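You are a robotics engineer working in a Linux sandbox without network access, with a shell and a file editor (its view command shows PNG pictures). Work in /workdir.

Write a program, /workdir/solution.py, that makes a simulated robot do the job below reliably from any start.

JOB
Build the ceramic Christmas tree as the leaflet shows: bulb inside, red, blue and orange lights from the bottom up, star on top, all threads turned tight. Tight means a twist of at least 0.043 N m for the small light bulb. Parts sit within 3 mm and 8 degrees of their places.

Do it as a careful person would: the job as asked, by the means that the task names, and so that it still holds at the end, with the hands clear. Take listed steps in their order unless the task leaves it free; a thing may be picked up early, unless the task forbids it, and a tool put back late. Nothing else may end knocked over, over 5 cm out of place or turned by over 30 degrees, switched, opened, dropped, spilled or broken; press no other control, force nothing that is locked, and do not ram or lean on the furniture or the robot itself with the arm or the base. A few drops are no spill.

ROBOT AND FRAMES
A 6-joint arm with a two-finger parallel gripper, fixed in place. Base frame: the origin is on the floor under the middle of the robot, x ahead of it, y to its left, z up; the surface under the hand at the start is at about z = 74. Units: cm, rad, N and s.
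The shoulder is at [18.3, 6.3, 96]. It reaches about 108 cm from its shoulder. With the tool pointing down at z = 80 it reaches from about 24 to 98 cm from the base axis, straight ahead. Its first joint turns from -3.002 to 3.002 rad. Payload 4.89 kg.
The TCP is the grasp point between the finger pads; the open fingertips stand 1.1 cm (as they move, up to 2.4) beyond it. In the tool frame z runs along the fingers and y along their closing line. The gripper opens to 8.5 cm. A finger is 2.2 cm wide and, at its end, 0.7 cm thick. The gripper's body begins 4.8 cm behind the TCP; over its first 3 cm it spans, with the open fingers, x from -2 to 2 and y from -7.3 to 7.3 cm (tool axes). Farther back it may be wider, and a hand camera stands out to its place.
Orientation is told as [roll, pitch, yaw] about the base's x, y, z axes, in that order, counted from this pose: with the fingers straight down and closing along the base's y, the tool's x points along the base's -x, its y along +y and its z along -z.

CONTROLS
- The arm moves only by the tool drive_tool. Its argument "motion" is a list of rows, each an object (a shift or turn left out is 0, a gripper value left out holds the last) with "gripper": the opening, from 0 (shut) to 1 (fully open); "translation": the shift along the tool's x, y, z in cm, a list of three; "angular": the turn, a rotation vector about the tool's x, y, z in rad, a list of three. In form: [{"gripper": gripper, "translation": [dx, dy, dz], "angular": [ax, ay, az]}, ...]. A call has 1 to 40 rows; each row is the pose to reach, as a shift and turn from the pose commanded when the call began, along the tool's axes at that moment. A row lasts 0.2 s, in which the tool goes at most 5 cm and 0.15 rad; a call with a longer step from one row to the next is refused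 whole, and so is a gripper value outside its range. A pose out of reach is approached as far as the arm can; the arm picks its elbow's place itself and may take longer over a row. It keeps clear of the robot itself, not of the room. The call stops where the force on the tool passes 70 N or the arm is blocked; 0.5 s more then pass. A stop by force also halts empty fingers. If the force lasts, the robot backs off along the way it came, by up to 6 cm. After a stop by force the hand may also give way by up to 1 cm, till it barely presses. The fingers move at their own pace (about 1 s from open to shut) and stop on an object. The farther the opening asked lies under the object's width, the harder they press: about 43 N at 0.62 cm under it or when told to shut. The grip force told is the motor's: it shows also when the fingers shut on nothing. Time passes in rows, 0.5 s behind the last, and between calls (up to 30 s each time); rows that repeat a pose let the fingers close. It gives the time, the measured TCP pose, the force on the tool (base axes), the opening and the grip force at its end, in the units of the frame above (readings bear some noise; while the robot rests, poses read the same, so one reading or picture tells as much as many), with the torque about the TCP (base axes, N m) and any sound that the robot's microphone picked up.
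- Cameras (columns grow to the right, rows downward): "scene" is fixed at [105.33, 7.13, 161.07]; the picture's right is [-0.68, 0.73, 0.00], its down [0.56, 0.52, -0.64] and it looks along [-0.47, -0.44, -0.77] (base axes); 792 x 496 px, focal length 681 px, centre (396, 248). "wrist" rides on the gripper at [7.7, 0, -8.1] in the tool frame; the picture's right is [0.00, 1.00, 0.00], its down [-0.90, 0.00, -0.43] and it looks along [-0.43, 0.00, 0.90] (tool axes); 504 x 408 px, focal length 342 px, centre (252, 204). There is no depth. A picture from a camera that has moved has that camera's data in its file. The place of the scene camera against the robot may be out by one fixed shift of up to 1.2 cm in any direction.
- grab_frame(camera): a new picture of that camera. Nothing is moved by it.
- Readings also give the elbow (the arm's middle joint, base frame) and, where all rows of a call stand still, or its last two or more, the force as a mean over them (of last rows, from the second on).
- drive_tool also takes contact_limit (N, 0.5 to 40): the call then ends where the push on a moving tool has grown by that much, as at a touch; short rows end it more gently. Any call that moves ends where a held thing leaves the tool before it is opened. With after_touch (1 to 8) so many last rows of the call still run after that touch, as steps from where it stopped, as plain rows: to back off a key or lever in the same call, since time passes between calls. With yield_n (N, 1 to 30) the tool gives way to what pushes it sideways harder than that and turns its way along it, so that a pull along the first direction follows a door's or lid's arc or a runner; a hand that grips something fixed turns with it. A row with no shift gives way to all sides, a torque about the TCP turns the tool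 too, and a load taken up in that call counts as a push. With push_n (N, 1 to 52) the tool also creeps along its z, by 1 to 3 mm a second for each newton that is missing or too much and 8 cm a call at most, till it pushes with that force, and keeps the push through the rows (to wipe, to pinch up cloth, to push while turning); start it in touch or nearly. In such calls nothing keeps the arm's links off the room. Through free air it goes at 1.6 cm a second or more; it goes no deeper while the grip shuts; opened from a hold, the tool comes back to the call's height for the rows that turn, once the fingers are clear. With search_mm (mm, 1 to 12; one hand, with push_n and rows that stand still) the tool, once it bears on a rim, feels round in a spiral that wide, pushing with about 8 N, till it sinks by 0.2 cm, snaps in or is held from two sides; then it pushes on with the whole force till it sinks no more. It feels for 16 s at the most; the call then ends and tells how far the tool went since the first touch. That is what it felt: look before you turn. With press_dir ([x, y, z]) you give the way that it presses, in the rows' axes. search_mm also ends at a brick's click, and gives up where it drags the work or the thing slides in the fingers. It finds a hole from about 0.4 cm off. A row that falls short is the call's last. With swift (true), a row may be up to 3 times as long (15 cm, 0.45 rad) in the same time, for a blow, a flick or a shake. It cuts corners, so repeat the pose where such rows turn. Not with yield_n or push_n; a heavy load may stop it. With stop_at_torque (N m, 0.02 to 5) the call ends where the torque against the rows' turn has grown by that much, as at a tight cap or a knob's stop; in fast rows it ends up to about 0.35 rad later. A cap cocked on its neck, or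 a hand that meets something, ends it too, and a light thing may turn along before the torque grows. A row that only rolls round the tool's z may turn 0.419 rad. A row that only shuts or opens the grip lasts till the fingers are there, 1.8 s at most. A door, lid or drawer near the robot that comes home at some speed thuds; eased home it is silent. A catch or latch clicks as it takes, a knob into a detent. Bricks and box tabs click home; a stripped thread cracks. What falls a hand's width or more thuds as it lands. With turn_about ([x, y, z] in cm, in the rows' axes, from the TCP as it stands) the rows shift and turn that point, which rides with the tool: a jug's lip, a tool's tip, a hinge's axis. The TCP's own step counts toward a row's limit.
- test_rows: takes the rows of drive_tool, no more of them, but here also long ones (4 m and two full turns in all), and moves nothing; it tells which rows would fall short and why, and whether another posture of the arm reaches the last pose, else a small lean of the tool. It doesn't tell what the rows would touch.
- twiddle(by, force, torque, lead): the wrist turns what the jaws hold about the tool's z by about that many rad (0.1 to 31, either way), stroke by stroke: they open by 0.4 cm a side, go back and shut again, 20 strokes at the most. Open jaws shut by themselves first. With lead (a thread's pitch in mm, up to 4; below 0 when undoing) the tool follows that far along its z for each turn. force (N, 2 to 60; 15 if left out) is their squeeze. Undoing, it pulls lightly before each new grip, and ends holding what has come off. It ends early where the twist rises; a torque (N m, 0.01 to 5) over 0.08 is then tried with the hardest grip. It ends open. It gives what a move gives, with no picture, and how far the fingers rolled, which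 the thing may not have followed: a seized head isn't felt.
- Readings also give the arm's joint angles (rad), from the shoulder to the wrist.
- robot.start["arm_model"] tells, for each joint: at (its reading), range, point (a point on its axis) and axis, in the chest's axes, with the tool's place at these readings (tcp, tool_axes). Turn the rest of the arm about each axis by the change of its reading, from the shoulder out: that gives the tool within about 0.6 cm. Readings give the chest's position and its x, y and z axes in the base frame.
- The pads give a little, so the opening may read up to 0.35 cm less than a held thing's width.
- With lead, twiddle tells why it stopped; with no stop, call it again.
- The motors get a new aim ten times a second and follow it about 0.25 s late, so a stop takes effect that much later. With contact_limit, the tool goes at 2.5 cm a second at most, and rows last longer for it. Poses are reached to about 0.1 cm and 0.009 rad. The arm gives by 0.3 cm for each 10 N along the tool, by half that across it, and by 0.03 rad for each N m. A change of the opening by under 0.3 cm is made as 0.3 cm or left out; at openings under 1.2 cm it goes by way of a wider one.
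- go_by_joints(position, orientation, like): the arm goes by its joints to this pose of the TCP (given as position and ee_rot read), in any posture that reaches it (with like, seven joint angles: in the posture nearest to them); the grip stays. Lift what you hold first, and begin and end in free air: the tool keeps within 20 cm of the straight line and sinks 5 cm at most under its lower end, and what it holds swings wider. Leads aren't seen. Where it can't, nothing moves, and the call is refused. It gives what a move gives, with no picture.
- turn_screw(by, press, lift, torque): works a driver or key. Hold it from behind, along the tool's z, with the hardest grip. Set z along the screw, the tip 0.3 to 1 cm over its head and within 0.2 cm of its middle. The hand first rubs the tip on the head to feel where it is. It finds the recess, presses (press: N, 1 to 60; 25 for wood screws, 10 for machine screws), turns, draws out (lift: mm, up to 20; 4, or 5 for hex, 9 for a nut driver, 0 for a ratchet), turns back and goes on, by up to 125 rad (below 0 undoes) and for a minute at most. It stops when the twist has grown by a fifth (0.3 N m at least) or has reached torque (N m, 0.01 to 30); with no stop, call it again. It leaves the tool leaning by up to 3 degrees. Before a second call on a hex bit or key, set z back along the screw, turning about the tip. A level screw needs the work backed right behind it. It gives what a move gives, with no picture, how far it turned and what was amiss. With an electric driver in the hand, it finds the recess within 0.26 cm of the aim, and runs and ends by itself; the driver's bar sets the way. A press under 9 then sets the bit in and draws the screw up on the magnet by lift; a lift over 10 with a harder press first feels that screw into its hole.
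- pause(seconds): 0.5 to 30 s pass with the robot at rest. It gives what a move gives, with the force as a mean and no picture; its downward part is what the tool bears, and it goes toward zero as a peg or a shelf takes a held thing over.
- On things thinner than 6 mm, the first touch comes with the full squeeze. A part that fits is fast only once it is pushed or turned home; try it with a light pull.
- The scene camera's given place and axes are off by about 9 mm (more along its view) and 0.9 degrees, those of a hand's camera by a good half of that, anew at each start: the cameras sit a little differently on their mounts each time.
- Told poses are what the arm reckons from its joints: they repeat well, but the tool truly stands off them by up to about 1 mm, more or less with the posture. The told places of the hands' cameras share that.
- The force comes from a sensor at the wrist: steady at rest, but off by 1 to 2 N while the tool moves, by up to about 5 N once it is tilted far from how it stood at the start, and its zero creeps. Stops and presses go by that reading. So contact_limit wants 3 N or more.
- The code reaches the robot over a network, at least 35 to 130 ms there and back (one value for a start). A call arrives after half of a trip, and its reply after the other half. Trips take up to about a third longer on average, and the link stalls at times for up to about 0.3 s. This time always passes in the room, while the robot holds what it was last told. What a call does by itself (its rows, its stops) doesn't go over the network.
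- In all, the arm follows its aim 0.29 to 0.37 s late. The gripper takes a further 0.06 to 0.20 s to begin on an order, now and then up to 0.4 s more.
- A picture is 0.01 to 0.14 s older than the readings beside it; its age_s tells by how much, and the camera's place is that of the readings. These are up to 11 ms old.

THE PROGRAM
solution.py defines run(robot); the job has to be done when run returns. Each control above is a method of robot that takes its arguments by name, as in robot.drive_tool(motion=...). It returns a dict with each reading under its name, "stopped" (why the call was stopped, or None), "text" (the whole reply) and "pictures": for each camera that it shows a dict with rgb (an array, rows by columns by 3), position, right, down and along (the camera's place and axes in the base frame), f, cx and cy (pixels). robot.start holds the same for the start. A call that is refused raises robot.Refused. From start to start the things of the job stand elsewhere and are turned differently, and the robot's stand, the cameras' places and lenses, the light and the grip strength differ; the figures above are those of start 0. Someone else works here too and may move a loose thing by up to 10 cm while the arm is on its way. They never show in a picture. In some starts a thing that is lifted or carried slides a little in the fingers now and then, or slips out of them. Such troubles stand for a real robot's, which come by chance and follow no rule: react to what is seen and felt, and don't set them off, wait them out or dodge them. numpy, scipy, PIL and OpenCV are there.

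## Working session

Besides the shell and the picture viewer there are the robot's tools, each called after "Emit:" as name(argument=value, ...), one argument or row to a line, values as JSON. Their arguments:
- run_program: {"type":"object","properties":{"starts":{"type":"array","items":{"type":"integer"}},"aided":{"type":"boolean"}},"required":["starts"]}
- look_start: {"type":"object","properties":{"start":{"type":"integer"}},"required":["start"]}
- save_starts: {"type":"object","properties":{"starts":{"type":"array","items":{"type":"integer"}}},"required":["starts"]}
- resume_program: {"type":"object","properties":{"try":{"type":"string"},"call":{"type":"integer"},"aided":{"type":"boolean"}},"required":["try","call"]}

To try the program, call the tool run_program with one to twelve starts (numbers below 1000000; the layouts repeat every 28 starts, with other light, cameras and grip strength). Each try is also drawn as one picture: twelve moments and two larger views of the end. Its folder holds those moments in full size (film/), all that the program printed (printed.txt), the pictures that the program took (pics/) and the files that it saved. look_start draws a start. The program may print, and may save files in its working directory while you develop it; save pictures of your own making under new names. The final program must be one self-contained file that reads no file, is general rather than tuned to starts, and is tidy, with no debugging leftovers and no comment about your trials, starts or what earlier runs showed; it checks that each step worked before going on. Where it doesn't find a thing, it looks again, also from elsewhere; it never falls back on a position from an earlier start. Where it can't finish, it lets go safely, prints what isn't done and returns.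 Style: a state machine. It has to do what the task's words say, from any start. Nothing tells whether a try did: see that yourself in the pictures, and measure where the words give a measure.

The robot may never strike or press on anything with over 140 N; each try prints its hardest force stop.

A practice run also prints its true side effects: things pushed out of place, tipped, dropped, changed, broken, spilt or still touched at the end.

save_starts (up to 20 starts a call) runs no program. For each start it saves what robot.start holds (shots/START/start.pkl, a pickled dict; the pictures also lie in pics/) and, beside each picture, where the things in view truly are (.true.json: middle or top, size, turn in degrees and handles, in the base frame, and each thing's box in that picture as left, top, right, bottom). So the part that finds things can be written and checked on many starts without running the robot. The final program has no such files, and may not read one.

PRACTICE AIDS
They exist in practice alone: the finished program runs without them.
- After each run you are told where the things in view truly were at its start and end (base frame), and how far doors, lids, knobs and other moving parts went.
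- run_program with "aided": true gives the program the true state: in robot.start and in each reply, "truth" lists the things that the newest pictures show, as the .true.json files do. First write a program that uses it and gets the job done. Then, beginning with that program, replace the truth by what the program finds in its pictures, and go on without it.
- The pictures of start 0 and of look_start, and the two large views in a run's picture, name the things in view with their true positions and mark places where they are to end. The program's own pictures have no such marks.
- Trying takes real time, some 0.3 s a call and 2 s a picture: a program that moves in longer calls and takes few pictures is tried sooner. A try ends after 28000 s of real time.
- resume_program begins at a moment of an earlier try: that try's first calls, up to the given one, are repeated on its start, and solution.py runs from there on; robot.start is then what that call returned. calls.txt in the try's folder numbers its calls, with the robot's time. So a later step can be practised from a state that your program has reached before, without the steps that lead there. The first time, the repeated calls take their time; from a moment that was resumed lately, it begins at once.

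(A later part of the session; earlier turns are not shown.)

```bash
cd /workdir; ls; ls runs | tail -12; wc -l src/*.py solution.py
```

```text
dev
pics
runs
shots
solution.py
src
start0
tmp
035_start114
036_start114
037_start114
038_start132
039_start132
040_start130
041_start100
041_start106
041_start125
041_start156
041_start161
041_start177
   155 src/a_geometry.py
   169 src/b_parts.py
   396 src/c_vision.py
   310 src/d_arm.py
   226 src/e_find.py
   421 src/f_world.py
   326 src/g_plan.py
   232 src/h_skills.py
   351 src/i_builder.py
  2614 solution.py
  5200 total
```

```bash
cd /workdir; cat runs/041_start156/log.txt | cut -c1-220 | tail -120
```

```text
[0] STATE survey
[41] calibrated 166 median 0.09 doubt 0.020 [0.46 0.59 0.19] 73.92992730956067
[47] !! survey: the foot is not where it was
[47] STATE recover
[47] STATE survey
[77] STATE decide
[77] site [ 61.25 -54.    73.93] foot [ 67.38 -58.16  73.93]
[77] STATE make_room
[92] share 0.93 0.92
[92] held blue light [ 0.    0.02 -0.  ] turn [-0.01 -0.    0.  ]
[94] insert blue light lean 0.4 miss [0. 0.] sunk 1.20/1.15 now [0.01 0.01] tilt 0.01
[97] STATE decide
[97] STATE move_foot
[108] set_down foot [-0.04  0.    0.01] tilt 0.00
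[117] STATE decide
[117] STATE insert_bulb
[131] set_down bulb [-0.13  0.1   0.01] tilt 1.58
[133] STATE decide
[133] STATE insert_bulb
[150] share 0.43 0.48
[150] held bulb [-0.    0.05  0.01] turn [0.01 0.   0.  ]
[152] insert bulb lean 0.85 miss [0. 0.] sunk 0.84/0.90 now [-0.03 -0.01] tilt 0.01
[161] STATE decide
[161] STATE tighten_bulb
[170] twiddle 6.004 None [ 0.02 -0.04 -0.1 ] [0.06, -0.08, 0.02]
[171] twiddle 6.004 None [ 0.05 -0.02 -0.32] [0.07, -0.06, 0.02]
[172] twiddle 6.004 None [-0.01  0.01 -0.54] [0.09, -0.12, 0.03]
[173] twiddle 0.541 the twist at the wrist rose to the torque asked for [ 0.01  0.01 -0.53] [0.02, -0.08, 0.03]
[175] STATE decide
[175] STATE place_tree
[194] held tree [-0.02  0.02 -0.  ] turn [ 0.   -0.01 -0.  ]
[197] held tree [-0.04  0.05 -0.01] turn [ 0.   -0.01  0.  ]
[200] insert tree lean 0.6 miss [0. 0.] sunk 1.12/1.15 now [ 0.03 -0.05] tilt 0.00
[212] tree on foot [0.01 0.04 3.61] tilt 0.001
[212] STATE decide
[212] STATE centre_tree
[212] STATE decide
[212] STATE fit_light
[227] share 0.81 0.81
[227] held red light [0.   0.03 0.05] turn [-0.01 -0.   -0.  ]
[229] insert red light lean 0.25 miss [0. 0.] sunk 1.22/1.15 now [-0.01 -0.02] tilt 0.02
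[232] STATE decide
[232] STATE fit_light
[247] share 0.72 0.71
[247] held red light [ 0.   -0.01  0.  ] turn [-0.01 -0.   -0.  ]
[250] insert red light lean 0.25 miss [0. 0.] sunk 1.26/1.15 now [-0.05 -0.02] tilt 0.01
[253] STATE decide
[253] STATE fit_light
[268] share 0.80 0.78
[268] held red light [0.   0.01 0.09] turn [-0.02 -0.   -0.  ]
[270] insert red light lean 0.25 miss [0. 0.] sunk 1.17/1.15 now [ 0.03 -0.  ] tilt 0.02
[273] STATE decide
[273] STATE fit_light
[288] share 0.89 0.86
[288] held red light [ 0.   -0.06  0.12] turn [ 0.01 -0.   -0.  ]
[290] insert red light lean 0.12 miss [0. 0.] sunk 1.15/1.15 now [-0.02  0.01] tilt 0.00
[293] STATE decide
[293] STATE fit_light
[308] share 0.77 0.76
[308] held blue light [0.   0.02 0.02] turn [-0.03 -0.   -0.  ]
[310] insert blue light lean 0.25 miss [0. 0.] sunk 1.21/1.15 now [-0.03 -0.01] tilt 0.02
[313] STATE decide
[313] STATE fit_light
[333] share 0.69 0.70
[333] held blue light [0.   0.01 0.04] turn [-0.02  0.   -0.  ]
[336] insert blue light lean 0.25 miss [0. 0.] sunk 1.16/1.10 now [-0.01 -0.01] tilt 0.02
[339] STATE decide
[339] STATE fit_light
[359] share 0.78 0.77
[359] held blue light [ 0.   -0.01  0.14] turn [-0.01 -0.    0.  ]
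[361] insert blue light lean 0.12 miss [0. 0.] sunk 1.06/1.15 now [ 0.06 -0.05] tilt 0.01
[364] STATE decide
[364] STATE fit_light
[379] share 0.65 0.65
[379] held blue light [-0.   -0.01  0.03] turn [-0.  0. -0.]
[381] insert blue light lean 0.12 miss [0. 0.] sunk 1.20/1.15 now [-0.05 -0.01] tilt 0.00
[384] STATE decide
[384] STATE fit_light
[399] share 0.88 0.86
[399] held orange light [-0.    0.04  0.01] turn [-0.  0. -0.]
[401] insert orange light lean 0.12 miss [0. 0.] sunk 1.20/1.15 now [ 0.03 -0.02] tilt 0.01
[404] STATE decide
[404] STATE fit_light
[419] share 0.77 0.77
[419] held orange light [0.   0.04 0.1 ] turn [-0.01 -0.   -0.  ]
[421] insert orange light lean 0.12 miss [0. 0.] sunk 1.12/1.15 now [-0.01 -0.01] tilt 0.02
[424] STATE decide
[424] STATE fit_light
[429] !! fit_light: the hand does not get at the orange light
[429] STATE recover
[429] STATE survey
[465] STATE decide
[465] STATE fit_light
[469] !! fit_light: the hand does not get at the orange light
[469] STATE recover
[469] STATE survey
[507] STATE decide
[507] STATE fit_light
[526] share 0.85 0.85
[526] held orange light [-0.   -0.05 -0.06] turn [ 0.  0. -0.]
[528] insert orange light lean 0.25 miss [0. 0.] sunk 1.34/1.15 now [-0.02  0.02] tilt 0.00
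[531] STATE decide
[531] STATE fit_light
[547] share 0.80 0.78
[547] held orange light [-0.   -0.04  0.04] turn [-0. -0. -0.]
[549] insert orange light lean 0.12 miss [0. 0.] sunk 1.23/1.15 now [ 0.03 -0.01] tilt 0.00
[552] STATE decide
[552] STATE fit_star
[578] share 0.64 0.66
[578] held star [-0.    0.05  0.04] turn [-0.   -0.   -0.01]
[580] insert star lean 0.2 miss [0. 0.] sunk 1.34/1.25 now [ 0.   -0.05] tilt 0.01
[583] STATE decide
[583] STATE check
[592] !! check: a part is missing from the tree
[592] STATE recover
[592] STATE survey
[630] STATE decide
[630] STATE check
[642] star [-0.04 -0.02 -0.07] askew 0.007 tilt 0.010
[643] !! The tree is built.
```

```bash
cd /workdir; cat src/i_builder.py
```

```text
# ---------------------------------------------------------------------------------------------
# The job
# ---------------------------------------------------------------------------------------------

class Builder:
    """The state machine. Each state is a method that returns the next state."""

    MOST_SETBACKS = 30
    MOST_SETBACKS_IN_A_ROW = 7
    MOST_STEPS = 200

    def __init__(self, robot):
        self.arm = Arm(robot)
        self.world = World()
        self.scout = Scout(self.arm, self.world)
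        self.planner = Planner(self.world)
        self.hand = Hand(self.arm, self.world)
        self.site = None        # where the tree is to be built
        self.centred = False    # whether the tree has been seen to sit right on its foot
        self.corrections = collections.Counter()
        # The last two are raised where a fit makes no sense of a picture.
        self.troubles = Setback, robot.Refused, ValueError, cv2.error

    def run(self):
        state, setbacks = self.survey, []
        for _ in range(self.MOST_STEPS):
            try:
                log('STATE', state.__name__)
                state = state()
            except self.troubles as trouble:
                print(f"{state.__name__}: {trouble}")
                setbacks.append(len(self.undone()))
                if (len(setbacks) >= self.MOST_SETBACKS
                        or setbacks.count(setbacks[-1]) >= self.MOST_SETBACKS_IN_A_ROW):
                    break
                state = self.recover
            if state is None:
                print("The tree is built.")
                return
        self.give_up()

    def undone(self):
        world = self.world
        steps = ["bulb screwed tight"] * (not world.bulb_tight)
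        steps += ["tree on its foot"] * (not world.tree_on_foot)
        return steps + [f"{seat(Pose(), place).kind.name} (place {place + 1})"
                        for place in PLACES if place not in world.fitted]

    def loose(self, kind):
        for thing in self.world.loose:
            if thing.kind is kind:
                return thing
        raise Setback(f"the {kind.name} is not to be seen")

    # -- States ---------------------------------------------------------------------------------

    def survey(self):
        self.scout.survey()
        if self.site is not None and apart(self.world.foot.pose.p, self.site) > 1.5:
            self.site = None
        return self.decide

    def decide(self):
        """Go on with the first step of the leaflet that is not done."""
        world = self.world
        if not world.tree_on_foot:
            if self.site is None:
                self.site = self.planner.choose_site()
                log('site', self.site, 'foot', world.foot.pose.p)
            if world.perched() and not self.corrections["light"]:
                return self.secure_light
            if self.planner.in_the_way(self.site):
                return self.make_room
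            if apart(world.foot.pose.p, self.site) > 1.5:
                return self.move_foot
            if world.bulb is None:
                return self.insert_bulb
            return self.place_tree if world.bulb_tight else self.tighten_bulb
        if not self.centred:
            return self.centre_tree
        if len(world.fitted - {TOP}) < len(SOCKETS):
            return self.fit_light
        return self.check if TOP in world.fitted else self.fit_star

    def secure_light(self):
        """Stand a light that leans on something in the board, before it falls into a corner."""
        light = self.world.perched()[0]
        self.corrections["light"] += 1
        if self.scout.inspect(light) and light in self.world.perched():
            self.park(light)
        return self.decide

    def make_room(self):
        """Stand a light that the tree would hit in the board."""
        lights = self.planner.in_the_way(self.site)
        self.park(max(lights, key=lambda light: self.room_round(light)))
        return self.decide

    def move_foot(self):
        """Bring the foot to where the hand gets at all sides of the tree."""
        world, foot = self.world, self.world.foot
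        around = world.around(foot)
        places = [upright(self.site, foot.pose.yaw + spin) for spin in SPINS]
        found = best_hold(holds_for(foot), lambda hold: way_to_pick(foot, hold, around),
                          lambda hold: best_way(places, hold, hold.pose, around, 5.0))
        if found is None:
            self.site = None
            raise Setback("the foot cannot be carried")
        self.hand.pick(foot, found[0])
        world.foot = self.hand.set_down(places)
        world.foot.pose = upright((*world.foot.pose.p[:2], world.table))
        self.scout.inspect_foot()
        return self.decide

    def insert_bulb(self):
        world, bulb = self.world, self.loose(BULB)
        if not self.scout.inspect(bulb):
            return self.decide
        hole = Hole(world.foot.pose @ (SOCKET_HEIGHT * UP), colour="dark")
        around = world.obstacles([bulb])
        found = best_hold(holds_for(bulb), lambda hold: way_to_pick(bulb, hold, around),
                          lambda hold: way_to_hole(hole, hold, hold.pose, around))
        if found is None:
            self.free_up(bulb)
            return self.decide
        self.hand.pick(bulb, found[0])
        world.bulb = self.hand.insert(hole)
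        self.scout.inspect_foot()
        if world.bulb is None:
            raise Setback("the bulb has not stayed in its socket")
        return self.decide

    def tighten_bulb(self):
        self.hand.screw_in(self.world.bulb)
        self.world.bulb_tight = True
        return self.decide

    def place_tree(self):
        world, tree = self.world, self.world.tree
        self.scout.inspect_foot()
        if not world.bulb_tight:
            raise Setback("the bulb has not stayed in its socket")
        yaws = [yaw for _, yaw in self.planner.tree_yaws(world.foot.pose.p)] or [0.0]
        self.scout.inspect_tree()
        collar, bare = collar_of(world.foot.pose), world.obstacles([tree, world.foot, world.bulb])
        hold = self.hold_on(tree, lambda hold: way_to_hole(collar, hold, hold.pose, bare))
        self.centred, self.corrections["tree"] = False, 0
        self.hand.pick(tree, hold)
        for yaw in yaws:
            collar.yaws = yaw + np.arange(4) * np.pi / 2
            if way_to_hole(collar, hold, self.arm.load.pose, bare):
                break
        world.tree = self.hand.insert(collar)
        self.scout.inspect_tree()
        log('tree on foot', world.tree.pose.p - world.foot.pose.p, 'tilt %.3f' % world.tree.pose.tilt)
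        return self.decide

    def centre_tree(self):
        world, tree = self.world, self.world.tree
        self.centred = apart(tree.pose.p, world.foot.pose.p) < 0.2 or self.corrections["tree"] >= 2
        if not self.centred:
            self.corrections["tree"] += 1
            world.tree = self.hand.nudge(tree, self.hold_on(tree),
                                         world.foot.pose @ (SEAT_HEIGHT * UP))
            self.scout.inspect_tree()
            log('tree on foot', world.tree.pose.p - world.foot.pose.p, 'tilt %.3f' % world.tree.pose.tilt)
        return self.decide

    def fit_light(self):
        world = self.world
        colour = next(colour for place, (colour, _) in enumerate(SOCKETS)
                      if place not in world.fitted)
        light, hold, place = self.planner.next_light(colour)
        if hold is None:
            self.park(light)
        elif self.scout.inspect(light):
            self.hand.pick(light, hold)
            self.hand.insert(hole_of(world.tree.pose, place))
            self.confirm(place)
        return self.decide

    def fit_star(self):
        world, star = self.world, self.loose(STAR)
        self.scout.inspect_tree()
        if len(world.fitted) < len(SOCKETS):
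            raise Setback("a light is missing from the tree")
        if not self.scout.inspect(star):
            return self.decide
        self.set_on_top(star)
        return self.decide

    def check(self):
        """Look the finished tree over, and take the hand away."""
        world = self.world
        self.scout.inspect_tree()
        if self.undone():
            raise Setback("a part is missing from the tree")
        star, place = self.scout.inspect_star(), seat(world.tree.pose, TOP)
        askew = max(abs(wrap(star.pose.yaw - place.pose.yaw, np.pi / 2)), star.pose.tilt - 0.05)
        log('star', star.spot - place.spot, 'askew %.3f tilt %.3f' % (askew, star.pose.tilt))
        if (askew > 0.09 or norm(star.spot - place.spot) > 0.35) and self.corrections["star"] < 2:
            self.corrections["star"] += 1
            world.fitted.discard(TOP)
            world.loose.append(star)
            self.set_on_top(star)
            return self.decide
        self.scout.rise()
        return None

    def recover(self):
        """Free the hand, then look at everything anew."""
        self.put_away()
        return self.survey

    def give_up(self):
        for step in (self.put_away, self.let_go, self.scout.rise):
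            try:
                step()
            except self.troubles as trouble:
                print(f"give_up: {trouble}")
        print("Not done: " + (", ".join(self.undone()) or "the last check") + ".")

    # -- Steps that several states share --------------------------------------------------------

    def let_go(self):
        if self.hand.still_holds():
            self.hand.put_back()

    def hold_on(self, thing, *way_finders):
        """The best hold to take a thing with, for which these functions find their ways too."""
        around = self.world.around(thing)
        found = best_hold(holds_for(thing), lambda hold: way_to_pick(thing, hold, around),
                          *way_finders)
        if found is None:
            raise Setback(f"the hand does not get at the {thing.kind.name}")
        return found[0]

    def room_round(self, thing):
        return min(apart(thing.spot, other.spot) for other in self.world.loose + [self.world.foot]
                   if other is not thing)

    def set_on_top(self, star):
        hole, around = hole_of(self.world.tree.pose, TOP), self.world.obstacles([star])
        found = best_hold(holds_for(star), lambda hold: way_to_pick(star, hold, around),
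                          lambda hold: way_to_hole(hole, hold, hold.pose, around))
        if found is None:
            self.free_up(star)
        else:
            self.hand.pick(star, found[0])
            self.hand.insert(hole)
            self.confirm(TOP)

    def confirm(self, place):
        """See that the part just let go of has stayed in its place."""
        self.world.fitted.add(place)
        if not shows_colour(seat(self.world.tree.pose, place), [self.arm.picture()]):
            raise Setback("a part has not stayed on the tree")

    def board_hole_for(self, hold, held, obstacles):
        """The (way, hole) of the board's best free hole, or (None, None)."""
        tall = [thing.pose.p for thing in (self.world.foot, self.world.tree) if thing is not None]
        holes = sorted(self.planner.free_board_holes(), key=lambda hole: -min(
            [apart(hole.mouth, thing.spot) for thing in self.world.loose]
            + [0.3 * apart(hole.mouth, spot) for spot in tall + [self.site] if spot is not None]))
        for hole in holes:
            way = way_to_hole(hole, hold, held, obstacles)
            if way is not None:
                return way, hole
        return None, None

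    def park(self, light):
        """Stand a light in a hole of the board, from where it is easy to take."""
        if not self.scout.inspect(light):
            return
        around = self.world.obstacles([light])
        found = best_hold(holds_for(light), lambda hold: way_to_pick(light, hold, around),
                          lambda hold: self.board_hole_for(hold, hold.pose, around)[0])
        if found is None:
            self.free_up(light)
        else:
            self.hand.pick(light, found[0])
            self.stand_in_board()

    def stand_in_board(self):
        world = self.world
        hole = self.board_hole_for(self.hand.hold, self.arm.load.pose, world.obstacles())[1]
        if hole is None:
            raise Setback("the hand does not get at the board")
        part = self.hand.insert(hole)
        part.pose = upright(hole.mouth - part.kind.stem * UP, part.pose.yaw)
        world.loose.append(part)
        if not shows_colour(part, [self.arm.picture()]):
            raise Setback(f"the {part.kind.name} has not stayed in the board")

    def free_up(self, thing):
        """Shift a part that cannot be stood up from where it is, or what keeps the hand off it."""
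        world, kind, around = self.world, thing.kind, self.world.obstacles([thing])
        for holds in (shifting_holds(kind, kind.lying_grip), raking_holds(kind)) * bool(thing.lies):
            found = best_hold(holds, lambda hold: way_to_pick(thing, hold, around))
            if found is not None:
                self.hand.pick(thing, found[0])
                self.lay_down()
                return
        if (world.tree_on_foot and thing in self.planner.in_the_way(world.tree.pose.p)
                and thing.spot[2] < world.tree.pose.p[2] and self.corrections["under tree"] < 2):
            self.corrections["under tree"] += 1
            self.lift_tree_off()
            return
        near = [other for other in world.loose if other is not thing and other.kind is not BULB
                and apart(other.spot, thing.spot) < 9.0]
        if not near or self.corrections["neighbour"] >= 6:
            raise Setback(f"the hand does not get at the {kind.name}")
        self.corrections["neighbour"] += 1
        self.park(min(near, key=lambda other: apart(other.spot, thing.spot) + 4.0 * other.lies))

    def lift_tree_off(self):
        tree = self.world.tree
        hold = self.hold_on(tree, lambda hold: self.planner.way_to_rest(tree, hold, hold.pose,
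                                                                        self.site))
        self.hand.pick(tree, hold)
        self.lay_down()

    def lay_down(self):
        """Put the part in the fingers down on a free spot, the way up that it had."""
        hand, load = self.hand, self.arm.load
        way = self.planner.way_to_rest(Thing(load.kind, hand.taken_from), hand.hold, load.pose,
                                       self.site)
        if way is None:
            raise Setback(f"there is no free spot for the {load.kind.name}")
        self.world.put(hand.set_down([way.place]))

    def put_away(self):
        """Leave the hand empty and open, with what it held put down safely."""
        arm, hand = self.arm, self.hand
        if hand.still_holds():
            try:
                if arm.load.kind in (BULB, TREE, FOOT):
                    self.world.put(hand.set_down([hand.taken_from]))
                else:
                    self.stand_in_board()
            except Setback as trouble:
                print(f"put_away: {trouble}")
        if hand.still_holds():
            self.lay_down()
        arm.load = None
        if arm.opening < 2.0:
            arm.grip(2.4)


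def run(robot):
    Builder(robot).run()
```

```bash
cd /workdir; cat src/h_skills.py
```

```text
# ---------------------------------------------------------------------------------------------
# Handling parts
# ---------------------------------------------------------------------------------------------

TIGHT = 0.065       # N m, half as much again as the bulb needs
THREAD_PITCH = 2.5  # mm
THREAD_TURN = 2 * np.pi * 10.0 * (THREAD_LENGTH - BULB.stem) / THREAD_PITCH
MISSES = np.vstack([np.zeros((2, 3)), ring(0.17, 0.0, 4), ring(0.36, 0.0, 7)])  # aims, in turn


class Hand:
    """Takes parts, carries them and puts them down or in."""

    def __init__(self, arm, world):
        self.arm, self.world = arm, world
        self.hold = None
        self.taken_from = None      # the pose that the part in the fingers had
        self.taken_so = None        # and how it sat in them at first

    @property
    def part(self):
        """The pose of the part in the fingers."""
        return self.arm.pose @ self.arm.load.pose

    def still_holds(self):
        arm = self.arm
        return (arm.load is not None and arm.grip_force > 2.0
                and (self.hold.rakes or abs(arm.opening - self.hold.grip.width) < 0.28))

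    def place_exactly(self, goal):
        """The arm stops up to a millimetre off, so go on till it is nearer."""
        self.arm.move(goal, 1.0)
        for _ in range(5):
            error = goal.p - self.arm.pose.p
            if norm(error * [1.0, 1.0, 0.4]) < 0.06:
                break
            self.arm.shift(0.7 * error)

    def grasp(self, thing, hold):
        """Close the fingers on a part; returns the way by which they came."""
        arm, world, kind = self.arm, self.world, thing.kind
        way = way_to_pick(thing, hold, world.around(thing))
        if way is None:
            raise Setback(f"the hand does not get at the {kind.name}")
        arm.travel(way.hover, world.obstacles(), hold.opening)
        if kind not in (TREE, STAR):
            thing.pose = way.place
        way.hand = way.hand.shifted(self.last_look(thing, hold))
        self.place_exactly(way.hand.shifted(way.exit * 0.75))
        if arm.move(way.hand, 0.45, touch=5.0):
            if norm(arm.pose.p - way.hand.p) > 0.45:
                raise Setback(f"the fingers met something on the way to the {kind.name}")
            arm.shift(0.12 * UP)
        elif kind is STAR and hold.lying:   # it lies askew, with its points on the ground
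            arm.shift(-1.5 * UP, 0.1, touch=3.5)
            arm.shift((fingertip(kind.lying_grip.width) - fingertip(hold.opening) - 0.1) * UP)
        self.close(hold)
        held = arm.pose.inverse() @ thing.pose
        held.p[1] -= (held @ hold.grip.frame).p[1]
        arm.load, self.hold = Thing(kind, held), hold
        self.taken_from, self.taken_so = thing.pose, held
        if not self.still_holds():
            arm.load = None
            raise Setback(f"the fingers did not close on the {kind.name}")
        world.remove(thing)
        return way

    def close(self, hold):
        """Squeeze the part; a weak grip, or a part that turns between the pads, asks for more."""
        arm, kind = self.arm, hold.kind
        asked = max(hold.grip.width - kind.squeeze, 0.0)
        arm.grip(asked)
        while arm.grip_force < 10.0 and asked > max(kind.grip.width - kind.squeeze - 0.1, 0.4):
            asked -= 0.4
            arm.grip(asked)

    def pick(self, thing, hold):
        arm, way = self.arm, self.grasp(thing, hold)
        if not thing.lies:
            arm.shift(1.3 * thing.pose.axis, 0.5)
        if thing.kind is TREE:
            self.look_at_load()
            if self.part.p[2] < thing.pose.p[2] + 0.7:
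                self.world.put(self.put_back())
                raise Setback("the tree slides in the fingers")
        arm.move(Pose(way.hover.p, arm.aim), 1.0)
        if not self.still_holds():
            raise Setback(f"the {thing.kind.name} did not come along")

    def put_back(self):
        """Lower the part till something bears it, and let go."""
        way_down = (self.world.table - 0.6 - self.part.p[2]) * UP
        self.arm.shift(way_down, 0.2, touch=self.arm.load.kind.firm)
        return self.let_go(5.0 * UP)

    def nudge(self, thing, hold, goal):
        """Lift a standing part a little, and set it down at a point close by."""
        arm = self.arm
        self.grasp(thing, hold)
        arm.shift(0.6 * UP, 0.3)
        self.place_exactly(Pose(arm.pose.p + (goal - self.part.p) * [1.0, 1.0, 0.0], arm.aim))
        self.press(goal[2], thing.kind.firm)
        return self.let_go(5.0 * UP)

    def last_look(self, thing, hold):
        """See that a part is still there just before the grasp; returns how far off it is."""
        picture, kind, point = self.arm.picture(), thing.kind, (thing.pose @ hold.grip.frame).p
        if not picture.shows(point, 12):
            return np.zeros(3)
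        pose, share = fit_shape(kind.outline, thing.pose, [picture],
                                (0.15, 0.15, 0.02, 0.02, 0.02, 1e-3), 8.0, Pose(point))
        shift = (pose @ hold.grip.frame).p - point
        if share < 0.35 or norm(shift) > 0.5:
            raise Setback(f"the {kind.name} is not where it was")
        thing.pose = thing.pose.shifted(shift)
        return shift

    def look_at_load(self):
        """See whether the part still sits in the fingers as it was taken; returns the picture."""
        arm, load = self.arm, self.arm.load
        if not self.still_holds():
            raise Setback(f"the {load.kind.name} has left the fingers")
        picture = arm.picture()
        taken = arm.pose @ self.taken_so
        frame = grip_frame((taken @ self.hold.grip.frame).p, arm.pose)
        seen = (measure_held_tree(taken, frame, picture) if load.kind is TREE
                else measure_held(load.kind, taken, self.part, frame, picture))
        log('held', load.kind.name, (seen @ (taken.inverse() @ frame.p) - frame.p) @ frame.R, 'turn', rotation_vector(seen.R @ taken.R.T) @ frame.R)
        load.pose = arm.pose.inverse() @ seen
        return picture

    def press(self, height, force, pace=0.15):
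        """Lower the part straight down to where it should bear; False if nothing bears it."""
        arm, reached = self.arm, np.inf
        while arm.shift((height - 0.55 - self.part.p[2]) * UP, pace, touch=force):
            if self.part.p[2] > reached - 0.08 or self.part.p[2] < height + 0.15:
                return True
            reached = self.part.p[2]
            arm.shift(0.25 * UP, 0.25)
        return False

    def hover_over(self, hole):
        """Bring the part upright over a hole; returns the way in and where the mouth is seen."""
        arm, world, kind = self.arm, self.world, self.arm.load.kind
        obstacles = world.obstacles()
        below = world.obstacles([world.foot, world.bulb]) if kind is TREE else obstacles
        for _ in range(4):
            way = way_to_hole(hole, self.hold, arm.load.pose, below)
            if way is None:
                raise Setback(f"the hand does not get at the place for the {kind.name}")
            arm.travel(way.hover, obstacles)
            mouth = find_hole(self.look_at_load(), hole)
            askew = norm(rotation_vector(self.part.R @ way.place.R.T)[:3 if kind is STAR else 2])
            if askew < 0.06 and norm(self.part.p - way.place.p - way.exit) < 0.5:
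                return way, mouth
        raise Setback(f"the {kind.name} does not keep still in the fingers")

    def insert(self, hole):
        """Put the part into a hole, feeling round for it if need be, and let go."""
        arm, kind = self.arm, self.arm.load.kind
        for miss in MISSES:
            way, mouth = self.hover_over(hole)
            depth = self.hold.depth(arm.load.pose, hole)
            over = Pose(arm.pose.p + mouth + miss + 0.6 * UP - self.part.p, arm.aim)
            if kind is TREE and arm.move(over, 0.45, touch=kind.weight):
                arm.move(way.hover, 1.0)
                raise Setback("the tree met something on its way down")
            self.place_exactly(over)
            borne = self.press(mouth[2] - depth, kind.firm)
            sunk = mouth[2] - self.part.p[2]
            log('insert', kind.name, 'lean', self.hold.lean, 'miss', miss[:2], 'sunk %.2f/%.2f' % (sunk, depth), 'now', (self.part.p - mouth)[:2], 'tilt %.2f' % self.part.tilt)
            if borne and sunk > (0.25 if kind is BULB else depth - 0.35):
                return self.let_go(min(hole.rise, 5.0) * UP)
            arm.shift((way.hover.p[2] - arm.pose.p[2]) * UP, 0.6)
            if not borne:
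                break
        raise Setback(f"the {kind.name} does not go into its place")

    def set_down(self, places):
        """Put the part down so that it has one of these poses."""
        arm, kind, obstacles = self.arm, self.arm.load.kind, self.world.obstacles()
        way = best_way(places, self.hold, arm.load.pose, obstacles, 5.0)
        if way is None:
            raise Setback(f"the hand does not get at the place for the {kind.name}")
        arm.travel(way.hover, obstacles)
        height = way.place.p[2]
        if not arm.shift((height + 0.9 - self.part.p[2]) * UP, 0.45, touch=kind.firm):
            self.press(height, kind.firm)
        log('set_down', kind.name, self.part.p - way.place.p, 'tilt %.2f' % self.part.tilt)
        if self.part.p[2] > height + (2.5 if kind is TREE else 1.5):
            arm.move(way.hover, 1.0)
            raise Setback(f"the {kind.name} met something on its way down")
        return self.let_go(5.0 * UP)

    def let_go(self, exit):
        """Open the fingers and draw them off the part, which is returned as it was left."""
        arm = self.arm
        thing = Thing(arm.load.kind, self.part)
        arm.grip(self.hold.release)
        arm.load = None
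        top = Pose(arm.pose.p + exit, arm.aim)
        goals = [top.shifted(-step * top.axis * [1.0, 1.0, 0.0]) for step in np.arange(0, 6, 0.5)]
        arm.move(goals[np.argmax(Posture(goals).spare > 0.1)], 1.0)
        return thing

    def screw_in(self, bulb):
        """Turn the bulb in till the twist rises; if that is early, till it does so twice."""
        arm, world = self.arm, self.world
        hold = Hold(BULB, 0.0)
        hand = Pose((bulb.pose @ hold.grip.frame).p + hold.contact[2] * UP,
                    hand_axes(bearing(bulb.pose.p - ARM_BASE)))
        arm.travel(hand.shifted(5.0 * UP), world.obstacles(), 4.0)
        if not shows_colour(bulb, [arm.picture()]):
            raise Setback("the bulb is not in its socket")
        self.place_exactly(hand.shifted(3.5 * UP))
        if arm.move(hand, 0.45, touch=5.0):
            raise Setback("the fingers met something on the way to the bulb")
        rolled, stiff, tight = 0.0, False, False
        for _ in range(9):
            reply = arm.note(arm.robot.twiddle(by=6.0, force=15.0, torque=TIGHT, lead=THREAD_PITCH))
            rolled += abs(reply["fingers rolled"])
            was_stiff, stiff = stiff, "twist" in (reply["stopped"] or "")
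            tight = stiff and (was_stiff or rolled > 0.85 * THREAD_TURN)
            log('twiddle', reply["fingers rolled"], reply["stopped"], arm.pose.p - hand.p, reply["ft_torque"])
            if tight or (reply["stopped"] and not stiff):
                break
        arm.grip(4.0)
        arm.move(Pose(hand.p + 5.0 * UP, arm.aim), 1.0)
        if not tight:
            raise Setback("the bulb does not get tight")
```

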